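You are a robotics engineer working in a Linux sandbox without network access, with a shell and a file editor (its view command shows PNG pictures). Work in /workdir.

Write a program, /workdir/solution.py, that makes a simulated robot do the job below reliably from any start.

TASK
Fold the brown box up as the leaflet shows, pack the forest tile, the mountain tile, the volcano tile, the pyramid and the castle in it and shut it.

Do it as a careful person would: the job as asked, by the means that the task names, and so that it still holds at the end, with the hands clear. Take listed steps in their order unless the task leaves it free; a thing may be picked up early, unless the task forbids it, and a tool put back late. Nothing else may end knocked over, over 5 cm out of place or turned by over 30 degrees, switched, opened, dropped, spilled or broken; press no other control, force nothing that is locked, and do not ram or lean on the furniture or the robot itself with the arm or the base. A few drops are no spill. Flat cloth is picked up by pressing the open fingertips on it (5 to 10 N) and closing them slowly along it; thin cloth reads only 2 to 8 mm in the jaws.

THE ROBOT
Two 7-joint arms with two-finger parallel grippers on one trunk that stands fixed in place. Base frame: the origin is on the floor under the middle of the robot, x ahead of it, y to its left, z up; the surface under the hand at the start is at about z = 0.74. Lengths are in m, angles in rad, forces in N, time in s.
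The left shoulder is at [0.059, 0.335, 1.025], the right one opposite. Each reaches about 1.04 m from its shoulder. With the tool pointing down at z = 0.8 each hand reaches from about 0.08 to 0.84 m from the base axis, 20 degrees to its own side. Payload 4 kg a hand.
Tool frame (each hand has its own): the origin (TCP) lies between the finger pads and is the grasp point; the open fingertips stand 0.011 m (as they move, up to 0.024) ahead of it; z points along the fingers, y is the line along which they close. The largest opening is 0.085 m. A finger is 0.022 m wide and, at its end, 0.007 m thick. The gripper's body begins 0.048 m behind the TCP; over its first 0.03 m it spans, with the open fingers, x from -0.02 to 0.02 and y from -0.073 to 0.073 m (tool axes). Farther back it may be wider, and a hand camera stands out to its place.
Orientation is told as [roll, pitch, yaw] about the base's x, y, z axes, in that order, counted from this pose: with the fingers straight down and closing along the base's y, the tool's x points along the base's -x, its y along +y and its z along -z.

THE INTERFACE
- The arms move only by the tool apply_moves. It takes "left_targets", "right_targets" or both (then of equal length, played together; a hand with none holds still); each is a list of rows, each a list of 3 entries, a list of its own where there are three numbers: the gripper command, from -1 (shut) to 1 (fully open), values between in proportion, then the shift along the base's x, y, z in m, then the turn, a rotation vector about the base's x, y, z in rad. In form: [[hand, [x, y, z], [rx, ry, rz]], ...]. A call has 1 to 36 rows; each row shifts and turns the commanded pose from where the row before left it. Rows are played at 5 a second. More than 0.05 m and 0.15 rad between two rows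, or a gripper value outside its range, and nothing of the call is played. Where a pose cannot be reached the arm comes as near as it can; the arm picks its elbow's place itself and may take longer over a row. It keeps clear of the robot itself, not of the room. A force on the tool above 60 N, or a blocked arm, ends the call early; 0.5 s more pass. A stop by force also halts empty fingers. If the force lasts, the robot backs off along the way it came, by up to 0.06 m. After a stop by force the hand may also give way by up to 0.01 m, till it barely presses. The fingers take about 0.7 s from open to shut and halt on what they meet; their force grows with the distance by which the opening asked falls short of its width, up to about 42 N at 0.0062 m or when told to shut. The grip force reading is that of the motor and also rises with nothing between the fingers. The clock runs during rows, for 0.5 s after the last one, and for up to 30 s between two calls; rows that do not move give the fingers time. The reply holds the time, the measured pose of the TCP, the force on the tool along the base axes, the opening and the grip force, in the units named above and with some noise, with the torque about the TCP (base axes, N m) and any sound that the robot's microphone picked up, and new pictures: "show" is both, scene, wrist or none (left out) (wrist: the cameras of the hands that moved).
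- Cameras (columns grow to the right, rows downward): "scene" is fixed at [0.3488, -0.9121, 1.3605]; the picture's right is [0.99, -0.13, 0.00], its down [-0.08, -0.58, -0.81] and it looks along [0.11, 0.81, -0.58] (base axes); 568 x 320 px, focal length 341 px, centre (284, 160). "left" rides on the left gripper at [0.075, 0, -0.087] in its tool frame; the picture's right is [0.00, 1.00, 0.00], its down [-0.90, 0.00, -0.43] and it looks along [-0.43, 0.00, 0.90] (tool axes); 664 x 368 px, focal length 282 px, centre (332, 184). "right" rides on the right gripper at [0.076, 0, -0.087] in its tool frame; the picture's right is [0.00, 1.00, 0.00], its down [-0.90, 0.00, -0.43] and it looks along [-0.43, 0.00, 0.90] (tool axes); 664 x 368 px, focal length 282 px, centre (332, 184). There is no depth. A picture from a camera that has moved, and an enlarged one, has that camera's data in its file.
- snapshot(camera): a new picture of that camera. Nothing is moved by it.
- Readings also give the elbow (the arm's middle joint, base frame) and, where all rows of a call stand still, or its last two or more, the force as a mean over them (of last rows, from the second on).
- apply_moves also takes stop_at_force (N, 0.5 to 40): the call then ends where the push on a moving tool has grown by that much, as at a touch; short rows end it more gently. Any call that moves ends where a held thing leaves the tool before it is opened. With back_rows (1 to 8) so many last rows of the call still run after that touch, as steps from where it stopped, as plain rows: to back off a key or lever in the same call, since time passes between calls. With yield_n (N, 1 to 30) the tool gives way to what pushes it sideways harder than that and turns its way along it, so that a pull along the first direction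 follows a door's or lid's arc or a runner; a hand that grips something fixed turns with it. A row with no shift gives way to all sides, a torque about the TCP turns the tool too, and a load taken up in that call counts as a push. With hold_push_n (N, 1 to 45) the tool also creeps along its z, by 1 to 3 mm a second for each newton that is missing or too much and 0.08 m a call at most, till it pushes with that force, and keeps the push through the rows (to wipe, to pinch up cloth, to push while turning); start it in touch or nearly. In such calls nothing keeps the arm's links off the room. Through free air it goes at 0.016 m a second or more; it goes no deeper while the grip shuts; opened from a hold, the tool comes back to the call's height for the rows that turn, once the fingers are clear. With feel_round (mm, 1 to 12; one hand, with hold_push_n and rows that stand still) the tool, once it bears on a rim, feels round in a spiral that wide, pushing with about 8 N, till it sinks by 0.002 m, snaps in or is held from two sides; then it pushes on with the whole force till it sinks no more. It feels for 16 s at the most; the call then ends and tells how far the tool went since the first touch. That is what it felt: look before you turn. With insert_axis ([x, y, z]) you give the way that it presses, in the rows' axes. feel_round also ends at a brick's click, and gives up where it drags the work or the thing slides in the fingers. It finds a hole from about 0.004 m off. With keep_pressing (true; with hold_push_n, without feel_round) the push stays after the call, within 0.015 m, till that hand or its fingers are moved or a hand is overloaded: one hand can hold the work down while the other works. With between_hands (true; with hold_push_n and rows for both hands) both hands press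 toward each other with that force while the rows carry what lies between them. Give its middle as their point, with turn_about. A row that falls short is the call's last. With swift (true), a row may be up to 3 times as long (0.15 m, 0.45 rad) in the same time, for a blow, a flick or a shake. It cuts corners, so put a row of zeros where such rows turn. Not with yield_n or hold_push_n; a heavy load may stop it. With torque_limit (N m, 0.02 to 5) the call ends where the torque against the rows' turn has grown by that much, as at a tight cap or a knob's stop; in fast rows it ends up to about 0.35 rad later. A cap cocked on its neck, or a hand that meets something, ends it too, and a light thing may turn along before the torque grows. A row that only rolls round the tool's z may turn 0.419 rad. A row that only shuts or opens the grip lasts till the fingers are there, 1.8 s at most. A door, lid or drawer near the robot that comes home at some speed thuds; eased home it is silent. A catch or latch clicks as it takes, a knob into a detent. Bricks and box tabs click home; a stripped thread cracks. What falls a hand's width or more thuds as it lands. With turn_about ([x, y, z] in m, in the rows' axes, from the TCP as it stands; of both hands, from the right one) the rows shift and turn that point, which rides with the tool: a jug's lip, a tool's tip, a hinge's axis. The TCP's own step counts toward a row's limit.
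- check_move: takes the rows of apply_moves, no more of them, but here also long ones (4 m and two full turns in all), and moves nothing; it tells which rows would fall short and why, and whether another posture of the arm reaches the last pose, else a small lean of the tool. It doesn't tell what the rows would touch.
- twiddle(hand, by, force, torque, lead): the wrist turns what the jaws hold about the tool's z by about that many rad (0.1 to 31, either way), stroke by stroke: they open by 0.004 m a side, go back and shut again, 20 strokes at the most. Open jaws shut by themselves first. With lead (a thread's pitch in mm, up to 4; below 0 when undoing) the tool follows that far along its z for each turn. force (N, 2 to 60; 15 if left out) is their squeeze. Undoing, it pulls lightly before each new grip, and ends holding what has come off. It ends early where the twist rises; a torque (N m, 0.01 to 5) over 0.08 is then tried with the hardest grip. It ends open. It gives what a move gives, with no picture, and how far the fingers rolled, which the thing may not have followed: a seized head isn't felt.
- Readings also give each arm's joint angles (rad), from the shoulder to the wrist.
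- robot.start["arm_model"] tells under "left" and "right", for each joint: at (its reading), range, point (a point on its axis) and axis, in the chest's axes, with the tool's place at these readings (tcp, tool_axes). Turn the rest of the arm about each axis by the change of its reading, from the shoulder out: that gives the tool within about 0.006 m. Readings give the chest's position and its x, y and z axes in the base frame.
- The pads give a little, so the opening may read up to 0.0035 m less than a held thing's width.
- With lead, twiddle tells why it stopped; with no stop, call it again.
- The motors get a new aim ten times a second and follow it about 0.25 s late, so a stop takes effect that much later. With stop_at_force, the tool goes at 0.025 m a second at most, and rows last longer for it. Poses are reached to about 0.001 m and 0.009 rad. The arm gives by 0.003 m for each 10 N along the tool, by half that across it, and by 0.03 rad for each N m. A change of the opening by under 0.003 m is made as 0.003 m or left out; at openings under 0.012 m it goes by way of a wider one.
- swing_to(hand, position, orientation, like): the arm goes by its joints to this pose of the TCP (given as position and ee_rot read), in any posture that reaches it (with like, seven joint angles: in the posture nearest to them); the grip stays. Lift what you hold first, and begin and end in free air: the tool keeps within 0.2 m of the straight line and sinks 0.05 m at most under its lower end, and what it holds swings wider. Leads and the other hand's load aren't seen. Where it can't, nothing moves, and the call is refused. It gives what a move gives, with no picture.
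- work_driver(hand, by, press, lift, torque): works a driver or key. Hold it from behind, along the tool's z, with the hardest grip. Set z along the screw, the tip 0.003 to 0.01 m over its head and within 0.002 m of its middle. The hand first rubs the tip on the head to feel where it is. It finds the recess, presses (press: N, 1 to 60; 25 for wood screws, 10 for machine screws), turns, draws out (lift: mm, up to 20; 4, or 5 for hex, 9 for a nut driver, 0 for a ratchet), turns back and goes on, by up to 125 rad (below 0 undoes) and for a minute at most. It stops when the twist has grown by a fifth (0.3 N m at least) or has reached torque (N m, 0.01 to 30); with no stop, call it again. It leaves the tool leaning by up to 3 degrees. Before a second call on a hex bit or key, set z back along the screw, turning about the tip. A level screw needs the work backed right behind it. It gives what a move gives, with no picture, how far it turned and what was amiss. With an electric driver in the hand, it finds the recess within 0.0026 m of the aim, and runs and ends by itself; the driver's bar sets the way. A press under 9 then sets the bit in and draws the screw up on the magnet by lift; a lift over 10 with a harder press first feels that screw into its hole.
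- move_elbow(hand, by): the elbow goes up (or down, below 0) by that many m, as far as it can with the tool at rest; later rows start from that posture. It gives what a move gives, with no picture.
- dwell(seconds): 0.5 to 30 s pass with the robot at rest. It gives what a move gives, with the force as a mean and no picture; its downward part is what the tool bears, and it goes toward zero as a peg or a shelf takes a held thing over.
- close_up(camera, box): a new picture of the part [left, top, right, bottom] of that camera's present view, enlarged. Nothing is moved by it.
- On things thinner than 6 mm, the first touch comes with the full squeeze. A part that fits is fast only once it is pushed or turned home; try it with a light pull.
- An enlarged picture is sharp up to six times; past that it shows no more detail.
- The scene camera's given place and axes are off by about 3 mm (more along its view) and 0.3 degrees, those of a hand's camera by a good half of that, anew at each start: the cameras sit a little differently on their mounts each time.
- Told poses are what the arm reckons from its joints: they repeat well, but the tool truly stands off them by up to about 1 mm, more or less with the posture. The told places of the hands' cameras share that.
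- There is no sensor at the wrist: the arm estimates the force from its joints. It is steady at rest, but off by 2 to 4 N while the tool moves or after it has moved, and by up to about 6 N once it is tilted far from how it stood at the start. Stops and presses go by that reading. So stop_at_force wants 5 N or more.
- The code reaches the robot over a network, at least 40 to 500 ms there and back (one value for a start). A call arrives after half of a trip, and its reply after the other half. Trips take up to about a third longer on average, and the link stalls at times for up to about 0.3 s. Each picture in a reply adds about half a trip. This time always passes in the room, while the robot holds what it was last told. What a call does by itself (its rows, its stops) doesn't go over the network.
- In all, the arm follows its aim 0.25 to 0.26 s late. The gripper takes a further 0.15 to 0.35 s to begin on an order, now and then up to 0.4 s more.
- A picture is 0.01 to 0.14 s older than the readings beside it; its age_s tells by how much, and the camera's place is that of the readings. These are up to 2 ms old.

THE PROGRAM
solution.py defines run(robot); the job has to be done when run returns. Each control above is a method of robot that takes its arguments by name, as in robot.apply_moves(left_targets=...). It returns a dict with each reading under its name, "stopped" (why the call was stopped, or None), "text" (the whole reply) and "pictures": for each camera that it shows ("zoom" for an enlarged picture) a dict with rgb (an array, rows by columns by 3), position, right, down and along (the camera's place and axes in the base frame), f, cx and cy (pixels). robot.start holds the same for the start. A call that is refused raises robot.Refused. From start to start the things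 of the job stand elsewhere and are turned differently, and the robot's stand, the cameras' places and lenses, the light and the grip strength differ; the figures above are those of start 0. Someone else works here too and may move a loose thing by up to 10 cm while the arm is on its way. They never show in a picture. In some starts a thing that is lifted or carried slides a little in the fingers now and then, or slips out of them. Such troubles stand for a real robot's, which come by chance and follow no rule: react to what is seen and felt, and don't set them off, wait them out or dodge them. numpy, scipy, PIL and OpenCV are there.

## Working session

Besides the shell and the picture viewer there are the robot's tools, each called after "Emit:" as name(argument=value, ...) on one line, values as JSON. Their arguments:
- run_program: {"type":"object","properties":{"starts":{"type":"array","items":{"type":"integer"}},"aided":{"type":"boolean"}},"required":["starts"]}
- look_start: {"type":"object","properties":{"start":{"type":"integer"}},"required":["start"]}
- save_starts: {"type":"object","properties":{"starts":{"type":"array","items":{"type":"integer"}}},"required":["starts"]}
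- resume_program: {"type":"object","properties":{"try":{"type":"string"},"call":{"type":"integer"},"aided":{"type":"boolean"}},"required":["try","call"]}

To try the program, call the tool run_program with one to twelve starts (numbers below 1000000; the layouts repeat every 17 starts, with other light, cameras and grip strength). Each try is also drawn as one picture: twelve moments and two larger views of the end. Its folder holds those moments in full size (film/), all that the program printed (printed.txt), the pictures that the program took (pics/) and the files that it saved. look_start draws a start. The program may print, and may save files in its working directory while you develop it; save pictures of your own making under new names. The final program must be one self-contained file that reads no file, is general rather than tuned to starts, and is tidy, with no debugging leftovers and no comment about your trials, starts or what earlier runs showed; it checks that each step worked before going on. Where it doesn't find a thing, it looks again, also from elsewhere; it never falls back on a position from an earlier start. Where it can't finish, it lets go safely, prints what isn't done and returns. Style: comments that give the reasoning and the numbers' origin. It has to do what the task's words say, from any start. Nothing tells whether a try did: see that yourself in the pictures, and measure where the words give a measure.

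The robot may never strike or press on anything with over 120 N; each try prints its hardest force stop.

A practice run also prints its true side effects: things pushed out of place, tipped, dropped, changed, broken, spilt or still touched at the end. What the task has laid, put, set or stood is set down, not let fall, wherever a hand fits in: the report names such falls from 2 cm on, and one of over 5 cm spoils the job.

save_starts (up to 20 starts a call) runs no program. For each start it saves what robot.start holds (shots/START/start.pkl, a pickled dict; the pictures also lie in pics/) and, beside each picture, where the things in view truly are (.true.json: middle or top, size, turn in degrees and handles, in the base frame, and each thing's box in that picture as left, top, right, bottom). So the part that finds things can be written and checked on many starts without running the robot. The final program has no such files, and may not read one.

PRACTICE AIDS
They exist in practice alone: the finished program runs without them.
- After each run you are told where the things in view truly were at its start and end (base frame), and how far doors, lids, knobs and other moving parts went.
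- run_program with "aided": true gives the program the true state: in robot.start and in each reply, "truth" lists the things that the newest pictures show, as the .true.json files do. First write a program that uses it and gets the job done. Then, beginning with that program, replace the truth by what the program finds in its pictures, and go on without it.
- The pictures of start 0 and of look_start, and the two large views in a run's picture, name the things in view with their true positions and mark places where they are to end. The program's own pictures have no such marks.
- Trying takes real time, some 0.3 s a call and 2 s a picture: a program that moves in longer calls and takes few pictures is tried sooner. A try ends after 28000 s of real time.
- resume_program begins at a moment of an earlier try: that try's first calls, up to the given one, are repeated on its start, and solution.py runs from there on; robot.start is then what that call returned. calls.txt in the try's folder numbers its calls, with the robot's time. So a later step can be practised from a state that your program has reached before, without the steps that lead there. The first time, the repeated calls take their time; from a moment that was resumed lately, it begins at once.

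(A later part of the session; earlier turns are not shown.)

```bash
cd /workdir && cat dev/ops.py
```

```text
def sync(s,cam='scene'):
    s.take(s.robot.snapshot(camera=cam)); s.frame()
def up(s,h,z):
    q=s.cmd[h]; return Pose([q.p[0],q.p[1],0.74+z/1000],q.yaw,q.lean,q.w)
def drag(s,x,y,yaw,v=-40):
    G=lambda z: s.P([0,v,z],-270,(0,0),85)
    s.go(right=[up(s,'right',250),G(150),G(15)],hold=0)
    s.go(right=G(3-10),step=6); s.say('pressed',['right'])
    o0,y0=s.o.copy(),s.yaw; way=[]
    for t in np.linspace(0,1,11)[1:]:
        s.o=o0+t*(np.array([x,y,0.74])-o0); s.yaw=y0+t*(yaw-y0); s.B=rz(s.yaw); way.append(G(3-10))
    s.go(right=way,step=12,astep=0.07); s.say('dragged',['right'])
    s.go(right=G(100),step=25,show='scene'); s.ang(); s.frame()
def side(s,k,over=142,t=10):
    P=lambda u,z,v=-30: s.P([k*u,v,z],-270,(5*k,0),85,(42.5*k,0,0))
    arc=lambda a,r=39: P(96.5+r*cs(a),r*sn(a))
    s.go(right=[up(s,'right',120),P(155,110),P(155,15)],hold=0)
    s.go(right=P(155,-2),step=6)
    s.go(right=P(136,-2),step=4)
    s.go(right=[arc(a) for a in range(5,61,5)],step=4,hold=0)
    s.go(right=[arc(a) for a in np.linspace(70,over,8)],step=8,show='scene'); s.say('over',['right']); s.ang()
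    s.robot.dwell(seconds=t)
    s.go(right=[arc(a) for a in range(int(over),70,-20)]+[P(120,40),P(120,110)],step=20,show='scene'); s.ang('rest')
def ear(s,h,k,j,over=148,t=4,r=40,z=25):
    "k: side (+1 far), j: +1 front, -1 back"
    yaw0=(180-90*k) if h=='left' else (-180+90*k)
    def E(a,w,z=z):
        return s.P([k*(96.5-r*sn(a)),j*(78.5+r*cs(a)),z],yaw0+k*j*a,(0,0),w)
    s.go(**{h:[up(s,h,90),E(-5,44,75),E(-5,44)]},hold=0)
    s.go(**{h:E(0,0)},hold=3)
    s.go(**{h:[E(a,0) for a in np.linspace(0,over,21)]}); s.say('over',[h])
    s.robot.dwell(seconds=t)
    s.go(**{h:[E(a,0) for a in np.linspace(over,86,9)]},hold=0)
    s.go(**{h:E(86,30)},hold=3)
    s.go(**{h:E(86,30,75)},show='scene'); s.ang('rest')
FW=('front wall','wall top','inner wall','left side','right side','left front ear','right front ear')
def front_curl(s,top=62):
    P=lambda v,z: s.P([0,v,z],0,(0,6),55,(0,27.5,0))
    arc=lambda a,r=39.5: P(135+r*cs(a),r*sn(a))
    s.go(left=[up(s,'left',120),P(196,110),P(196,15)] if s.tip('left')[2]>30 else P(196,15),hold=0)
    s.go(left=P(196,-2),step=6)
    s.go(left=P(174.5,-2),step=4); a0=0
    for a in (20,40,top):
        s.go(left=[arc(b) for b in np.linspace(a0,a,5)[1:]],step=4,show='scene'); a0=a
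        print(a,s.F('left'),s.err('left'),[s.a(n) for n in FW[:3]])
    s.go(left=[arc(top-20,45),arc(20,62),P(200,40)],step=10,show='scene'); print('rest',[s.a(n) for n in FW[:3]])
def front_roll(s):
    B=lambda v,z,l,w=50,o=7: s.P([0,v,z],0,(0,l),w,(0,-w/2-o,0))
    s.go(left=[B(200,45,0),B(196,4,0)],step=20)
    for p in ([(183,4,0),(171,32,4)],[(160,46,6),(148,57,8)],[(135,69,10),(120,78,12)],[(100,85,14),(82,86,15)],[(68,84,15),(55,79,15)],[(43,70,15),(34,58,15)]):
        s.go(left=[B(*q) for q in p],step=8,show='scene'); print(p[-1],s.F('left'),[s.a(n) for n in FW])
    for cc in ((0,10),(20,30),(40,50),(60,70),(80,)):
        way=[]
        for c in cc:
            v=75.5-38*cs(c)-1.5*sn(c); z=51-38*sn(c)+1.5*cs(c); l=np.interp(c,[15,60],[15,0])
            way.append(B(v,z,l,(84-v)/cs(l),0))
        s.go(left=way,step=4,show='scene'); print(c,s.F('left'),'%.0f'%s.pose('left').w,[s.a(n) for n in FW])
    s.go(left=s.P([0,78.8,14],0,(0,0),0),hold=4,show='both'); s.say('pinch',['left']); print([s.a(n) for n in FW])
    s.go(left=s.P([0,78.8,14],0,(0,0),40),hold=4); s.go(left=s.P([0,78.8,100],0,(0,0),40),show='both'); s.ang('end')
LW=('back wall','lid','left lid wing','right lid wing','lid flap')
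def hook(s,h,P,L,out,perp,top=60,axial=16):
    "P(r,z): pad pose at distance r outward of the hinge; L flap length; returns the hinge's offset"
    out=np.array(out,float); Z=np.array([0,0,1.])
    s.go(**{h:[up(s,h,max(100,s.tip(h)[2])),P(L+10,90),P(L+10,12)]},hold=0)
    C=s.give(h); f0=s.F(h); want=out*(axial+2)+5*Z
    s.go(**{h:[s.load(h,P(L+10,0),5*Z,C),s.load(h,P(L+2,0),5*Z+3*out,C),s.load(h,P(L,0),want,C)]},step=4)
    for k in range(4):
        e=(s.B.T@(s.pose(h).p-P(L,0).p))*1000; f=s.F(h)-f0; print('  edge',(e@out).round(1),'z',e[2].round(1),f)
        if abs((f-want)@out)<3 and abs(f[2]-want[2])<3: break
        d=f-want; d=out*(d@out)+Z*d[2]
        s.go(**{h:s.cmd[h].moved(s.B@C@d*.85)},step=4)
    c=e@out; bias=(s.cmd[h].p-s.load(h,P(L+c,0),want,C).p)*1000; print('  bias',bias)
    def arc(a):
        ax=out*cs(a)+Z*sn(a); pp=out*sn(a)-Z*cs(a)
        return s.load(h,P(c+L*cs(a),L*sn(a)),ax*axial+pp*perp*np.interp(a,[0,20,60],[0,1,.7]),C).moved(bias*np.interp(a,[0,40],[1,0]))
    s.go(**{h:[arc(a) for a in np.linspace(0,top,11)]},step=4,show='scene'); print('  hooked',s.F(h)-f0,end=''); s.ang()
    s.go(**{h:[P(c+(L+4)*cs(top),(L+4)*sn(top)),P(c+L+8,L*.9),P(c+L+8,4)]},step=15,show='scene'); s.ang('up')
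    return c
def sweep(s,h,P,L,c,over,t):
    way=[P(c+L*cs(a),max(3,L*sn(a)-12)) for a in (20,30,40,50,60)]+[P(c+(L-10)*cs(a),(L-10)*sn(a)) for a in np.arange(70,over,12)]+[P(c+(L-10)*cs(over),(L-10)*sn(over))]
    s.go(**{h:way},step=8,show='scene'); print(s.F(h),end=' '); s.ang('over')
    if t: s.robot.dwell(seconds=t)
    s.go(**{h:[P(c+(L-10)*cs(a),(L-10)*sn(a)) for a in range(int(over),70,-20)]+[P(c+L-5,L-10),P(c+L-5,90)]},step=20,show='scene'); s.ang('rest')
def wing(s,k,over=160,t=2,v=-218):
    P=lambda r,z: s.P([k*(92+r),v,z],-270,(5*k,0),60,(30*k,0,0))
    c=hook(s,'right',P,40,(k,0,0),5.5)
    if over: sweep(s,'right',P,40,c,over,t)
    else: s.go(right=P(c+48,90))
def flap(s,over=150,t=2):
    P=lambda r,z: s.P([0,-283-r,z],-180,(0,-5),55,(0,-27.5,0))
    sweep(s,'right',P,41,hook(s,'right',P,41,(0,-1,0),7),over,t)
def raise_by_wing(s,top=72,lean0=-40):
    "near wing pushed upright, pinched and used as the lid's handle"
    def G(t,w,du=0,d=12):
        b,l=t*.85,t*.15; v,z=lidpt(b,l,58,d)
        return s.P([-92+du,v,z],-90,(0,t+lean0),w)
    s.go(right=[G(0,85,-5,80),G(0,85,-5,10)],hold=0)
    s.go(right=[G(0,50,-2,10),G(0,24,0,10)],step=3,hold=2)
    s.go(right=G(0,0,0,10),hold=3,show='scene'); s.say('wing',['right']); s.ang()
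    s.go(right=[G(t,0,0,10) for t in np.linspace(0,top,14)[1:]],step=20,show='scene'); print(s.F('right'),[s.a(n) for n in LW])
    s.robot.dwell(seconds=2)
    s.go(right=[G(t,0,0,10) for t in np.linspace(top,top*.45,6)[1:]],step=20)
    s.go(right=G(top*.45,80,0,10),hold=3)
    q=s.cmd['right']; s.go(right=q.moved(-q.R[:,2]*70),show='scene'); s.ang('rest')
def dirv(t): return np.array([-cs(t),sn(t)])
def lidpt(b,l,r,n=0):
    "(v,z) of the point r along the lid, n toward its inside"
    return np.array([-81.5,1.5])+48.5*dirv(b)+r*dirv(b+l)+n*dirv(b+l+90)
def raise_lid(s,f=100,top=60):
    def G(t,w,d=12):
        b,l=t*.8,t*.2; v,z=lidpt(b,l,153)+d*dirv(t+f)
        return s.P([0,v,z],-180,(0,min(t+f-90,50)),w)
    s.go(right=[up(s,'right',100),G(0,40,70),G(0,40)],hold=0)
    s.go(right=G(0,0),hold=3); s.say('flap',['right'])
    s.go(right=[G(t,0) for t in np.linspace(0,top,12)[1:]],step=20,show='scene'); print(s.F('right'),[s.a(n) for n in LW])
    s.go(right=G(top,50),hold=3,show='scene'); print('rest',[s.a(n) for n in LW])
def pushpt(s,b,l,r=130,lam=None):
    t=b+l; lam=np.interp(t,[10,90,180],[60,25,15]); v,z=lidpt(b,l,r,-1.5)
    return s.P([0,v,z],-180,(0,-lam),0,(0,7,0))
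def fork(s,b,l,al,psi,k=-1,a=30,r=112,w=None,rel=None):
    "jaws on the lid/wing corner: inner pad's corner on the lid, outer pad's corner on the wing at angle al"
    t=b+l; lam=np.interp(t,[15,45,90,125,180],[-52,-42,-18,5,12])
    er=np.r_[0,dirv(t)]; en=np.r_[0,dirv(t+90)]; o=np.array([k,0,0.])
    y0=np.array([k*cs(psi),sn(psi),0]); x0=np.array([-k*sn(psi),cs(psi),0]); y=rx(-lam)@y0
    if w is None:
        nw=o*sn(al)-en*cs(al); w=(1.5+a*sn(al)-1.5*cs(al))/(y@nw)
    A=np.r_[k*(92-a),lidpt(b,l,r,-1.5)]
    q=s.P(A,-270+k*psi,(0,lam),w,x0*11-y0*w/2)
    return q
def lid_hook(s,top=40,axial=9):
    P=lambda v,z: s.P([0,v,z],-180,(0,-3),55,(0,-27.5,0))
    s.go(right=[up(s,'right',110),P(-297,100),P(-297,12)],hold=0)
    C=s.give('right'); f0=s.F('right')
    def arc(a):
        d=np.r_[0,dirv(a)]; n=np.r_[0,dirv(a+90)]
        return s.load('right',P(-130-154.5*cs(a),1+154.5*sn(a)),d*axial-n*2*min(1,a/15),C)
    s.go(right=[P(-292,2),arc(0)],step=4); print('  lid edge',s.F('right')-f0)
    s.go(right=[arc(a) for a in np.linspace(0,top,11)],step=8,show='scene'); print('  lid up',s.F('right')-f0,end=''); s.ang()
    s.go(right=[P(-130-175*cs(top),154.5*sn(top)),P(-315,110)],step=10,show='scene'); s.ang('rest')
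def back_up(s,l=20,t=10):
    s.go(right=[s.P([0,-330,130],-180,(0,-20),0),s.P([0,-320,40],-180,(0,-60),0),s.P([0,-300,22],-180,(0,-60),0),s.P([0,-255,22],-180,(0,-60),0)])
    way=[pushpt(s,b,l,r,lam) for b,r,lam in ((5,120,60),(20,90,60),(35,60,58),(50,35,52),(65,20,45),(80,15,38),(93,15,32))]
    s.go(right=way,step=12,show='scene'); print(s.F('right'),end=''); s.ang('back')
    s.robot.dwell(seconds=t)
    s.go(right=[pushpt(s,b,l,r,lam) for b,r,lam in ((80,15,38),(65,20,45),(50,35,52),(35,70,55),(20,150,50))],step=25,show='scene'); s.ang('rest')
SLOTS=[(37,-46),(-37,-46),(0,-4),(37,38),(-37,38)]
TILES=['forest tile','mountain tile','volcano tile','pyramid','castle']
def tile(s,name,slot,lean=12):
    t=s.T[name]; c=np.array(t['centre'][:2]); yaw=90+(t['yaw']-90+30)%60-30
    def G(z,w,c=c,yaw=yaw):
        q=Pose([0,0,0],yaw,rz(yaw)[:2,0]*lean,w); q.p=np.r_[c,0.74+z/1000]-q.R[:,2]*tiplen(47)/1000; return q
    s.go(left=[G(100,64),G(30,64)],hold=0); s.go(left=G(10.5,64),step=10); s.go(left=G(10.5,0),hold=4,show='wrist'); s.say(name,['left'])
    B=lambda z,w: G(z,w,s.W([*slot,0])[:2],90+s.yaw)
    s.go(left=[G(75,0),B(75,0),B(20,0)],hold=0); s.go(left=B(7.5,0),step=5,show='wrist'); s.say('down',['left'])
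    s.go(left=B(7.5,52),hold=3); s.go(left=B(100,52),step=25)
def lidframe(b,l): return np.r_[0,dirv(b+l)],np.r_[0,dirv(b+l+90)]
def fork(s,b,l,al,psi=35,phi=20,lam=0,w=52,r=92,a=None):
    "far corner: inner finger's corner on the lid at r, outer finger's corner on the wing standing at al"
    er,en=lidframe(b,l); L=rv([lam*D*-1,phi*D,0]); y=L@[cs(psi),sn(psi),0]; x=L@[-sn(psi),cs(psi),0]
    d=w*y@en-1.5
    if a is None: a=w*y[0]-1.5/sn(al)-d*cs(al)/sn(al)
    A=np.r_[92-a,lidpt(b,l,r,-1.5)]
    return s.P(A,-270+psi,(phi,lam),w,rz(psi)@[-w/2,11,0])
def prod(s,b,l,al,r=108,d=27):
    return s.P(np.r_[-(92+1.5/sn(al)+d*cs(al)),lidpt(b,l,r,d*sn(al))],0,(-18,22),0,(11,7,0))
def tuck(s,l,f,d=22):
    v,z=lidpt(90,l,153)+d*dirv(90+l+f)-1.5*dirv(180+l+f)
    return s.P([-20,v,z],180,(0,50),0,(0,-7,0))
```

```bash
cd /workdir && cat dev/lib.py | head -150; echo ------; tail -45 dev/ref_close.py; echo -----; cat dev/e_tuck.py; cat dev/v.py; cat dev/t_tile.py; cat mont.py; ls runs | tail -30
```

```text
import numpy as np, json, re
from collections import namedtuple
from scipy.spatial.transform import Rotation as Rot
np.set_printoptions(precision=1,suppress=True,linewidth=200)
R0=np.diag([-1.,1,-1])
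D=np.pi/180
HANDS=('left','right')
def rv(v): return Rot.from_rotvec(v).as_matrix()
def rz(a): return rv([0,0,a*D])
def rx(a): return rv([a*D,0,0])
def ry(a): return rv([0,a*D,0])
def tiplen(w): return np.interp(w,[0,20,40,60,85],[24,23.7,22,18.7,11])
def sn(a): return np.sin(a*D)
def cs(a): return np.cos(a*D)
# hand pose in base frame: tcp (m), yaw (deg, wound), lean vector (deg; way the wrist leans), opening (mm)
class Pose:
    def __init__(s,p,yaw,lean,w): s.p=np.array(p,float); s.yaw=yaw; s.lean=np.array(lean,float); s.w=w
    @property
    def R(s): return rv([-s.lean[1]*D,s.lean[0]*D,0])@rz(s.yaw)@R0
    def mix(s,o,t): return Pose(s.p+(o.p-s.p)*t,s.yaw+(o.yaw-s.yaw)*t,s.lean+(o.lean-s.lean)*t,o.w)
    def moved(s,d,w=None): return Pose(s.p+np.array(d)/1000,s.yaw,s.lean,s.w if w is None else w)
def split(R,near):
    a=-R[:,2]; n=np.hypot(a[0],a[1]); lean=a[:2]/max(n,1e-9)*np.arctan2(n,a[2])/D
    Y=rv([-lean[1]*D,lean[0]*D,0]).T@R@R0; yaw=np.arctan2(Y[1,0],Y[0,0])/D
    return yaw+360*np.round((near-yaw)/360),lean
MODEL={'left': {'at': [-0.16266, 0.26459, -0.38711, 1.4563, 0.09948, 1.44025, 2.9161], 'range': [[-3.05433, 3.05433], [-2.19911, 2.19911], [-3.05433, 3.05433], [0.03491, 2.53073], [-3.05433, 3.05433], [-2.04204, 2.04204], [-3.05433, 3.05433]], 'point': [[0.06, 0.33, -0.1284], [0.0591, 0.3353, 0.0], [0.1124, 0.3505, 0.2031], [0.1653, 0.3532, 0.4068], [0.3654, 0.3008, 0.3802], [0.4678, 0.2772, 0.3664], [0.4677, 0.277, 0.199]], 'axis': [[0.0, 0.0, -1.0], [-0.1619, 0.9868, 0.0], [0.258, 0.0423, 0.9652], [0.2096, 0.9728, -0.0987], [0.9664, -0.2215, -0.1302], [0.2233, 0.9747, -0.0003], [-0.0001, -0.0003, -1.0]], 'slides': [False, False, False, False, False, False, False], 'tcp': [0.4677, 0.277, 0.0569], 'tool_axes': [[-1.0, -0.0002, 0.0001], [-0.0002, 1.0, -0.0003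], [-0.0001, -0.0003, -1.0]]}, 'right': {'at': [0.24103, 0.3557, -0.41818, 1.33413, 0.14277, 1.48056, 2.49338], 'range': [[-3.05433, 3.05433], [-2.19911, 2.19911], [-3.05433, 3.05433], [0.03491, 2.53073], [-3.05433, 3.05433], [-2.04204, 2.04204], [-3.05433, 3.05433]], 'point': [[0.06, -0.33, -0.1284], [0.0613, -0.3352, 0.0], [0.134, -0.3239, 0.1972], [0.2014, -0.3014, 0.3953], [0.3631, -0.1709, 0.3775], [0.4471, -0.107, 0.368], [0.447, -0.1069, 0.2006]], 'axis': [[0.0, 0.0, 1.0], [-0.2386, 0.9711, 0.0], [-0.3382, -0.0831, -0.9374], [-0.5877, 0.7966, 0.1414], [-0.7938, -0.6015, 0.0897], [-0.604, 0.797, -0.0003], [-0.0005, 0.0, 1.0]], 'slides': [False, False, False, False, False, False, False], 'tcp': [0.4471, -0.1069, 0.0585], 'tool_axes': [[-1.0, -0.0002, -0.0005], [-0.0002, 1.0, 0.0], [0.0005, 0.0, -1.0]]}}
class Rig:
    def __init__(s,robot):
        s.robot=robot; s.r=robot.start; s.T={}; s.tr=[]
        s.take(s.r); s.cmd={}; s.model=robot.start.get('arm_model') or MODEL
        for h,sg in(('left',1),('right',-1)):
            q7=s.r[h+'_joint angles'][6]/D
            s.cmd[h]=s.pose(h,sg*(180-q7))
            if s.cmd[h].w>84: s.cmd[h].w=85
            if s.cmd[h].w<2: s.cmd[h].w=0
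    def take(s,r):
        if 'left_position' in r: s.r=r
        if r.get('truth'): s.tr=r['truth']
        for t in r.get('truth') or []: s.T[t['name']]=t
        return r
    def frame(s):
        b=s.T['brown box']; s.o=np.array([b['centre'][0],b['centre'][1],0.740]); s.yaw=(b['yaw']+360)%360-180; s.B=rz(s.yaw)
    def pose(s,h,near=None):
        R=Rot.from_euler('xyz',s.r[h+'_ee_rot']).as_matrix()@R0
        yaw,lean=split(R,s.cmd[h].yaw if near is None else near)
        return Pose(s.r[h+'_position'],yaw,lean,s.r[h+'_gripper_width']*1000)
    def W(s,p): return s.o+s.B@np.array(p,float)/1000
    def P(s,p,yaw,lean=(0,0),w=0,off=(0,0,0)):
        "pose whose tip (+off, mm, given along the upright hand's box axes) is at box point p"
        q=Pose([0,0,0],yaw+s.yaw,s.B[:2,:2]@np.array(lean,float),w); R=q.R
        o=(rz(yaw)@R0).T@np.array(off,float)+[0,0,tiplen(w)]
        q.p=s.W(p)-R@o/1000
        return q
    def steps(s,h,way,step,astep):
        a=s.cmd[h]; out=[]
        for b in way:
            dy=abs(b.yaw-a.yaw)*D; dl=np.linalg.norm(b.lean-a.lean)*D
            n=max(1,int(np.ceil(max(np.linalg.norm(b.p-a.p)*1000/step,np.hypot(dy,dl)*1.1/astep)-1e-9)))
            out+=[a.mix(b,(k+1)/n) for k in range(n)]; a=b
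        return out
    def go(s,left=None,right=None,step=40,astep=0.145,show='none',hold=1,again=2,**kw):
        ways={h:([w] if isinstance(w,Pose) else w) for h,w in(('left',left),('right',right)) if w is not None}
        st={h:s.steps(h,w,step,astep) for h,w in ways.items()}
        n=max(len(r) for r in st.values())+hold
        for h in st: st[h]+=[st[h][-1]]*(n-len(st[h]))
        for i in range(0,n,36):
            rows={}
            for h in st:
                rows[h]=[]; a=s.cmd[h]
                for b in st[h][i:i+36]:
                    rows[h].append([float(np.clip(b.w/42.5-1,-1,1)),(b.p-a.p).tolist(),Rot.from_matrix(b.R@a.R.T).as_rotvec().tolist()]); a=b
                s.cmd[h]=a
            r=s.take(s.robot.apply_moves(**{h+'_targets':rows[h] for h in rows},show=show if i+36>=n else 'none',**kw))
            if 'out of reach' in r['text']: raise RuntimeError(r['text'][r['text'].index('out of reach')-12:][:250])
            if r['stopped']:
                print('  STOP',r['stopped'][:200])
                if 'passed its limit' in r['stopped']: raise RuntimeError('force')
                for h in st: w=s.cmd[h].w; s.cmd[h]=s.pose(h); s.cmd[h].w=w
                if 'left the tool' in r['stopped'] and again:
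                    m=int(re.search(r'row (\d+)',r['stopped']).group(1))
                    return s.go(**{h:st[h][min(i+m,n-1):] for h in st},step=step,astep=astep,show=show,hold=0,again=again-1,**kw)
                break
        ex=[l for l in r['text'].split('\n') if not l.startswith(('t:','left_','right_','chest','truth','left joints','right joints','stops so')) and l.strip() and l!=r['stopped']]
        if ex: print('  TXT',' / '.join(ex)[:200])
        return r
    def resync(s,h):
        if np.linalg.norm(s.err(h))>3: w=s.cmd[h].w; s.cmd[h]=s.pose(h); s.cmd[h].w=w
    def tip(s,h):
        q=s.pose(h); return s.B.T@(q.p+q.R[:,2]*tiplen(q.w)/1000-s.o)*1000
    def err(s,h): return s.B.T@(s.pose(h).p-s.cmd[h].p)*1000
    def F(s,h): return s.B.T@np.array(s.r[h+'_ft_force'])
    def say(s,msg='',hands=HANDS):
        o='%.0fs %s'%(s.r['t'],msg)
        for h in hands: o+=' | %s %s e%s F%s w%.0f'%(h[0],s.tip(h),s.err(h),s.F(h),s.r[h+'_gripper_width']*1000)
        print(o)
    def ang(s,msg=''):
        o=[('%s=%.0f'%(''.join(w[0] for w in t['name'].split()[2:]) if t['name']!='brown box lid' else 'lid',t['now'])) for t in s.tr if 'now' in t and abs(t['now'])>0.7]
        b=[t for t in s.tr if t['name']=='brown box']
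        print('   ANG',msg,' '.join(sorted(o)),(b[0]['centre'],b[0]['yaw'],b[0]['tilt']) if b else '')
    def a(s,name): return ([t['now'] for t in s.tr if t['name']=='brown box '+name] or ['?'])[0]
    def look(s,msg='',cam='scene'):
        s.take(s.robot.snapshot(camera=cam)); s.ang(msg)
    def zoom(s,cam,p,half=40):
        if cam=='scene':
            if not hasattr(s,'sc'): s.sc=s.robot.start['pictures'].get('scene') or s.robot.snapshot(camera='scene')['pictures']['scene']
            c=s.sc; pos,rt,dn,al=[np.array(c[k]) for k in('position','right','down','along')]; f,cx,cy=c['f'],c['cx'],c['cy']
        else:
            q=s.pose(cam); R=q.R; pos=q.p+R@[0.0755,0,-0.087]; rt,dn,al=R@[0,1,0],R@[-.903,0,-.43],R@[-.43,0,.903]; f,cx,cy=282,332,184
        d=s.W(p)-pos; u=cx+f*(d@rt)/(d@al); v=cy+f*(d@dn)/(d@al)
        hw=half*16/9; u=np.clip(u,hw,2*cx-hw); v=np.clip(v,half,2*cy-half)
        s.take(s.robot.close_up(camera=cam,box=[int(u-hw),int(v-half),int(u+hw),int(v+half)]))
    def give(s,h):
        "compliance of the tip, mm per N, box axes"
        m=s.model[h]; q=s.r[h+'_joint angles']; P=np.array(m['point']); A=np.array(m['axis']); t=np.array(m['tcp'])
        for i in range(7):
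            R=rv(A[i]*(q[i]-m['at'][i]))
            P[i+1:]=(P[i+1:]-P[i])@R.T+P[i]; A[i+1:]=A[i+1:]@R.T; t=R@(t-P[i])+P[i]
        z=s.pose(h).R[:,2]; J=np.cross(A,t+z*.02-P).T
        C=1000*(J/np.array([1200]*4+[700]*3))@J.T+0.15*np.eye(3)+0.13*np.outer(z,z)
        return s.B.T@C@s.B
    def load(s,h,q,F,C=None):
        "aim that puts force F (box axes) on the tool when it stands at q"
        F=np.array(F,float); C=s.give(h) if C is None else C
        return q.moved(s.B@(-C@F-[0,0,2]))
    def press(s,h,q,force=35):
        "press down at pose q (tips on the card), cancelling the side force"
        s.go(**{h:q.moved([0,0,10])}); f0=s.F(h)
        s.go(**{h:[q,s.load(h,q,(0,0,force))]},step=6)
        f=s.F(h)-f0; s.say('press',[h]); print('   df',f)
        if abs(f[2]-force)>4: s.go(**{h:s.cmd[h].moved(s.B@s.give(h)@[0,0,f[2]-force])},step=5)
------
def back_up(s,l=20,t=10):
    s.go(right=[s.P([0,-330,130],-180,(0,-20),0),s.P([0,-320,40],-180,(0,-60),0),s.P([0,-300,22],-180,(0,-60),0),s.P([0,-255,22],-180,(0,-60),0)])
    way=[pushpt(s,b,l,r,lam) for b,r,lam in ((5,120,60),(20,90,60),(35,60,58),(50,35,52),(65,20,45),(80,15,38),(93,15,32))]
    s.go(right=way,step=12,show='scene'); print(s.F('right'),end=''); s.ang('back')
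    s.robot.dwell(seconds=t)
    s.go(right=[pushpt(s,b,l,r,lam) for b,r,lam in ((80,15,38),(65,20,45),(50,35,52),(35,70,55),(20,150,50))],step=25,show='scene'); s.ang('rest')
SLOTS=[(37,-46),(-37,-46),(0,-4),(37,38),(-37,38)]
TILES=['forest tile','mountain tile','volcano tile','pyramid','castle']
def tile(s,name,slot,lean=12):
    t=s.T[name]; c=np.array(t['centre'][:2]); yaw=90+(t['yaw']-90+30)%60-30
    def G(z,w,c=c,yaw=yaw):
        q=Pose([0,0,0],yaw,rz(yaw)[:2,0]*lean,w); q.p=np.r_[c,0.74+z/1000]-q.R[:,2]*tiplen(47)/1000; return q
    s.go(left=[G(100,64),G(30,64)],hold=0); s.go(left=G(10.5,64),step=10); s.go(left=G(10.5,0),hold=4,show='wrist'); s.say(name,['left'])
    B=lambda z,w: G(z,w,s.W([*slot,0])[:2],90+s.yaw)
    s.go(left=[G(75,0),B(75,0),B(20,0)],hold=0); s.go(left=B(7.5,0),step=5,show='wrist'); s.say('down',['left'])
    s.go(left=B(7.5,52),hold=3); s.go(left=B(100,52),step=25)
def lidframe(b,l): return np.r_[0,dirv(b+l)],np.r_[0,dirv(b+l+90)]
def fork(s,b,l,al,psi=35,phi=20,lam=0,w=52,r=92,a=None):
    "far corner: inner finger's corner on the lid at r, outer finger's corner on the wing standing at al"
    er,en=lidframe(b,l); L=rv([lam*D*-1,phi*D,0]); y=L@[cs(psi),sn(psi),0]; x=L@[-sn(psi),cs(psi),0]
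    d=w*y@en-1.5
    if a is None: a=w*y[0]-1.5/sn(al)-d*cs(al)/sn(al)
    A=np.r_[92-a,lidpt(b,l,r,-1.5)]
    return s.P(A,-270+psi,(phi,lam),w,rz(psi)@[-w/2,11,0])
def prod(s,b,l,al,r=108,d=27):
    return s.P(np.r_[-(92+1.5/sn(al)+d*cs(al)),lidpt(b,l,r,d*sn(al))],0,(-18,22),0,(11,7,0))
def run(robot):
    s=Rig(robot); sync(s)
    pr=lambda m: print(m,s.F('left'),s.F('right'),[s.a(n) for n in LW],s.T['brown box']['centre'],s.T['brown box']['yaw'])
    lam=lambda t: np.interp(t,[55,90,135,180],[-55,-35,0,20])
    K=lambda b,l,al,**k: fork(s,b,l,al,lam=lam(b+l),w=80,psi=21,phi=11,r=92,**k)
    s.go(left=s.P([-170,0,170],0,(-18,22),0),right=[K(25,15,45).moved([0,-20,60]),K(25,15,45)]); 
    s.go(right=[K(b,l,45) for b,l in((45,22),(58,27))],step=12,show='scene'); pr('up')
    s.go(left=[prod(s,58,27,45).moved([-15,0,30]),prod(s,58,27,45)],step=20,show='both'); pr('near')
    A=(60,75,90,100)
    s.go(right=[K(58,27,a) for a in A],left=[prod(s,58,27,a) for a in A],step=20,show='both'); pr('squeeze')
    for L in(((64,30),(70,33),(76,36),(82,40)),((86,43),(89,47),(90,50)),((90,54),(90,58),(90,63))):
        s.go(right=[K(b,l,100) for b,l in L],left=[prod(s,b,l,100) for b,l in L],step=30,show='both'); pr(L[-1])
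    s.go(right=K(90,63,50),left=prod(s,90,63,50),step=8,show='scene'); pr('let go')
    s.go(left=s.P([-170,90,150],0,(-18,22),0))
    for L in((68,72),(76,80),(85,90,92)):
        s.go(right=[K(90,l,50) for l in L],step=6,show='scene',stop_at_force=12); pr(L)
    robot.dwell(seconds=3)
    s.go(right=up(s,'right',150),step=15,show='both'); pr('rel')
    s.take(robot.dwell(seconds=20)); s.look()
-----
def run(robot):
    s=Rig(robot); sync(s)
    pr=lambda m: print(m,s.F('left'),s.F('right'),[s.a(n) for n in LW],s.T['brown box back wall']['centre'])
    Q=lambda l,r=55: s.P(np.r_[10,lidpt(90,l,r,-1.5)],-270,(0,-20),0,(0,11,0))
    s.go(right=[Q(20),Q(64)],left=[tuck(s,70,60).moved([0,30,60]),tuck(s,72,70)]); C=s.give('right')
    s.go(right=s.load('right',Q(73.6),(0,0,9),C),step=4,show='both'); pr('ready')
    s.go(left=tuck(s,73.6,112),step=4,show='both'); pr('tuck')
    s.go(left=tuck(s,77,112),right=s.load('right',Q(78),(0,0,8),C),step=4,show='both'); pr('in')
    s.go(left=tuck(s,77,112).moved([0,50,30]),step=15,show='scene'); pr('out')
    s.go(right=[Q(55),Q(68,125)],step=20)
    s.go(right=[Q(l,125) for l in (78,86,90,95)],step=5,show='scene',stop_at_force=12); pr('shut'); s.say('',['right'])
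    robot.dwell(seconds=3)
    s.go(right=up(s,'right',150),step=15,show='both'); pr('rel')
    s.take(robot.dwell(seconds=30)); s.look(); s.take(robot.dwell(seconds=30)); s.look()
"v.py run n1,n2.. [scale cols]: recorded views with the model that was held after them"
from t_see import *
import glob
g=load(*[p.split('/')[-1][:-3] for p in sorted(glob.glob('/workdir/src/[a-f]_*.py'))])
np.set_printoptions(precision=1,suppress=True,linewidth=200)
def rec_view(r): return views_of(g,{**r['reply'],'pictures':{r['hand']:r['picture']}},{r['hand']:r['mount']},[r['hand']])[0]
def recs(run): return pickle.load(open(glob.glob('/workdir/runs/'+run+'*')[0]+'/views.pkl','rb'))
def truebox(r):
    b=r['T']['brown box']; A={}
    for h in g['HINGES']:
        n=h.replace("far ","left ").replace("near ","right ").replace(" wing"," lid wing"); n="brown box "+("lid flap" if h=="flap" else n)
        A[h]=r['T'].get(n,{}).get('now',0)
    return g['Box'](b['centre'][0]*1000,b['centre'][1]*1000,g['wrap'](b['yaw']-180),A)
if __name__=='__main__':
    R=recs(sys.argv[1]); ims=[]
    for n in map(int,sys.argv[2].split(',')):
        i=[k for k,r in enumerate(R) if r['n']<=n][-1]; v=rec_view(R[i]); B=g['Box'](*R[min(i+1,len(R)-1)]['box'])
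        B,q=g['fit_box']([v],B,{}); print(R[i]['n'],v.hand,v.mount,np.array([B.x,B.y,B.yaw]),round(q,2),R[i]['T'].get('brown box',{}).get('centre'))
        ims.append(draw(g,v,B))
    grid(ims,int(sys.argv[4]) if len(sys.argv)>4 else 2,float(sys.argv[3]) if len(sys.argv)>3 else 1)
from v import *
from lay import truth
def test(v,T,tag,mid=(520,170),span=300):
    t=time.time(); F=g['hexagons'](v,mid,span,17); o=tag+' '
    for n,(s,f) in F.items():
        if n not in T: o+='| %.3f  --  '%s; continue
        c=np.array(T[n]['centre'])*1000; p=v.project(c); vis=g['sample'](v.clear,p[None,None]+np.array([[[a,b] for a in(-22,22) for b in (-22,22)]])).min()>.9
        d=np.hypot(f.x-c[0],f.y-c[1])
        o+='| %.3f %s%3.0f %3.0f '%(s,' ' if vis else 'h',d,g['wrap'](f.yaw-T[n]['yaw']-30,60))
    print(o,'%.1fs'%(time.time()-t))
if __name__=='__main__':
  for i in range(17):
    st=pickle.load(open(f'shots/{i}/start.pkl','rb')); v=views_of(g,st,{'left':np.zeros(6)},['left'])[0]
    test(v,truth(i),'%2d'%i)
  for run in('054_start34','054_start37','054_start47'):
    for r in recs(run)[:5:2]: test(rec_view(r),r['T'],run[-2:])
import sys,glob
from PIL import Image, ImageDraw
import numpy as np
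def mont(fs,out,cols=2,scale=1.0,gain=1.0):
    ims=[Image.open(f).convert('RGB') for f in fs]
    W=int(max(i.size[0] for i in ims)*scale);H=int(max(i.size[1] for i in ims)*scale)
    m=Image.new('RGB',(W*cols,H*((len(ims)+cols-1)//cols)))
    for k,(i,f) in enumerate(zip(ims,fs)):
        a=np.array(i)/255.; a=a**(1/gain); i=Image.fromarray((a*255).astype('u1'))
        i=i.resize((int(i.size[0]*scale),int(i.size[1]*scale)),Image.LANCZOS)
        ImageDraw.Draw(i).text((3,3),f.split('/')[-1][:-4],fill=(255,255,0))
        m.paste(i,((k%cols)*W,(k//cols)*H))
    m.save(out)
if __name__=='__main__':
    # usage: mont.py run(-1 = last) pattern cols scale [first last]
    runs=sorted(glob.glob('/workdir/runs/*'))
    r=runs[int(sys.argv[1])] if sys.argv[1].startswith('-') else [x for x in runs if x.split('/')[-1].startswith(sys.argv[1])][0]
    fs=sorted(sum([glob.glob(r+'/'+p+'.png') for p in sys.argv[2].split(',')],[]))
    if len(sys.argv)>5: fs=eval('fs['+sys.argv[5]+']')
    print(r,len(fs))
    mont(fs,'/workdir/pics/m.png',int(sys.argv[3]),float(sys.argv[4]),1.4)
030_start0
031_start0
032_start0
033_start0
034_start0
035_start0
036_start0
037_start0
038_start0
039_start0
040_start0
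041_start0
042_start0
043_start0
044_start0
045_start0
046_start0
047_start0
048_start0
049_start0
050_start0
051_start0
052_start0
053_start20
053_start22
053_start30
053_start32
054_start34
054_start37
054_start47
```

View /workdir/start0/pics/000_scene.png

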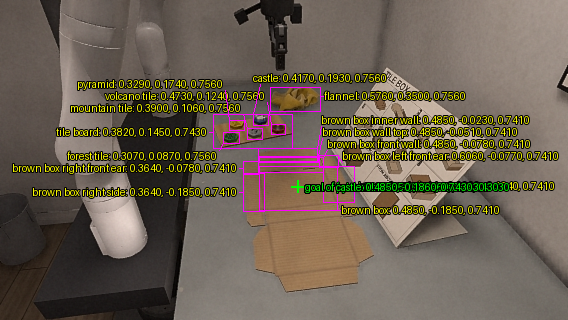

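```bash
cd /workdir && ls runs/054_start47 runs/054_start47/film | head -50; cat runs/054_start47/log.txt | cut -c1-200 | tail -60; nproc
```

```text
runs/054_start47:
calls.txt
film
film.png
log.txt
pics
printed.txt
solution.py
states.pkl
views.pkl

runs/054_start47/film:
00_0s.png
01_25s.png
02_44s.png
03_61s.png
04_94s.png
05_112s.png
06_154s.png
07_187s.png
08_224s.png
09_267s.png
10_318s.png
11_368s.png
== find_blank #0 t=0
      fit 0.79
== make_room #13 t=28
  look #16 [ 548.5 -238.1   -2.2] err [ 0.5 -0.1 -0.2] 
     #18 l F[-2.6 -1.2  7.8] e[ 3.9 -0.9  7.9] w0.0
     #18 r F[ 2.2  0.5 10.1] e[ 2.6 -0.5  5.9] w0.0
     #19 l F[-3.3 -2.3  6.6] e[ 1.7 -2.7  8.2] w0.0
     #19 r F[-4.8 -1.7 10.9] e[-0.7 -2.2  5.9] w0.0
  look #22 [ 551.6 -236.4   -1.1] err [-0.4  0.6 -0.1] 
== fold_sides #22 t=41
  look #25 [ 551.3 -236.4   -1.2] err [-0.7  0.6 -0.2] 
     #28 l F[-2.7 -0.3 26.3] e[ 7.7 -3.9 23.2] w0.0
     #29 l F[-3.7  1.  32.7] e[ 9.2 -4.9 28.3] w0.0
  look #31 [ 551.7 -236.6   -1.2] err [-0.3  0.4 -0.2] 
     #33 r F[ 8.  -1.2  6. ] e[ 9.2 -0.7  7.6] w85.5
     #34 r F[16.4 -1.   5.5] e[13.7 -1.1  9.1] w85.5
     #35 r F[10.3 -2.5  7. ] e[10.1 -1.8  6.9] w85.5
     #38 r F[ 3.  -0.2  6. ] e[3.8 0.3 4.4] w85.5
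     #39 r F[3.9 0.2 9.5] e[5.7 0.4 6.7] w85.5
     #40 r F[ 4.  -0.8 10.6] e[6.4 0.8 7.6] w85.5
  look #44 [ 549.5 -236.8   -1.9] err [-0.5  0.2  0.1] fs 87/85 ffe 0/-7 fbe 1/-7
  look #46 [ 549.5 -236.5   -1.8] err [-0.5  0.5  0.2] fs 87/85 ffe -12/-7 fbe -8/-7
     #48 r F[-13.7   1.1   7.2] e[-8.  -0.1  0.3] w85.5
     #49 r F[-10.5  -1.1   8.1] e[-5.2 -0.7  1.1] w85.5
     #52 r F[-2.5  2.1 10.1] e[1.2 1.  4.8] w85.5
     #53 r F[-3.6  2.4  9.1] e[1.  1.9 5.5] w86.6
     #54 r F[-3.2  3.2  9.4] e[0.8 3.1 5.5] w86.6
  look #58 [ 553.  -236.9   -0.9] err [-1.   0.1  0.1] fs 86/85 ffe -12/-7 fbe -8/? ns 88/86 nfe -0/-10 nbe 1/-10
  look #60 [ 553.4 -236.5   -0.9] err [-0.6  0.5  0.1] fs 86/85 ffe -12/-7 fbe -8/-7 ns 88/86 nfe -12/-10 nbe -11/?
== fold_ears #60 t=144
     #80 l F[-1.9 -1.5 -2. ] e[ 2.6  0.4 -0.3] w0.0
  look #84 [ 548.3 -231.6   -0.3] err [ 0.3  1.4 -0.3] fs 87/85 ffe -12/? fbe 86/86 ns 88/86 nfe -12/-10 nbe 86/86
     #87 l F[-6.   2.2 28.4] e[ 7.7 -5.6 23.7] w0.0
  look #89 [ 548.1 -231.9   -0.3] err [ 0.1  1.1 -0.3] fs 87/85 ffe -12/? fbe 86/86 ns 88/86 nfe -12/-10 nbe 86/86
  look #104 [ 548.3 -230.1   -0.3] err [ 3.3 -1.1 -0.3] fs 86/? ffe 86/86 fbe 86/86 ns 87/? nfe -10/-10 nbe 86/86
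  look #107 [ 548.3 -230.2   -0.3] err [ 3.3 -1.2 -0.3] fs 86/86 ffe 86/86 fbe 86/86 ns 87/86 nfe -10/? nbe 86/86
     #110 r F[ 3.1 -1.2 23.4] e[ 4.4  0.2 13.1] w0.0
     #111 r F[ 3.2 -2.2 34.5] e[ 6.2  0.2 18.6] w0.0
  look #113 [ 548.4 -230.2   -0.2] err [ 3.4 -1.2 -0.2] fs 86/86 ffe 86/86 fbe 86/86 ns 87/86 nfe -10/? nbe 86/86
     #117 l F[-4.3  1.3 -0.4] e[-2.5  1.  -0.5] w3.3
     #119 l F[-5.5  0.2  0.6] e[-2.8  0.4 -0.5] w3.0
== fold_front #122 t=304
     #124 l F[-2.4 12.9  5.5] e[ 3.8 11.2  2.1] w57.0
     #125 l F[-2.5 16.6  5.3] e[ 4.8 14.1  1. ] w57.3
     #126 l F[-0.6 12.3  8.7] e[4.4 8.3 6.6] w57.0
     #131 l F[-3.9  0.8  3.3] e[ 0.8 -1.9  2.6] w51.4
     #132 l F[-2.6  2.6  9.1] e[ 2.1 -1.   5.4] w17.8
     #139 r F[ 2.2 -1.2 21.2] e[ 3.   0.6 10.3] w0.0
     #140 r F[ 1.9 -0.5 26.4] e[ 3.7  0.7 13.1] w0.0
   #142 heard: click, click
  look #150 [ 541.3 -227.5   -0.8] err [-0.7  1.5  0.2] fw 89/90 wt 85/83 iw 95/96 fs 89/89 ffe 86/90 fbe 86/86 ns 90/89 nfe 86/90 nbe 86/86
== end #150 t=368
done fw 89/90 wt 85/83 iw 95/96 fs 89/89 ffe 86/90 fbe 86/86 ns 90/89 nfe 86/90 nbe 86/86
2
```

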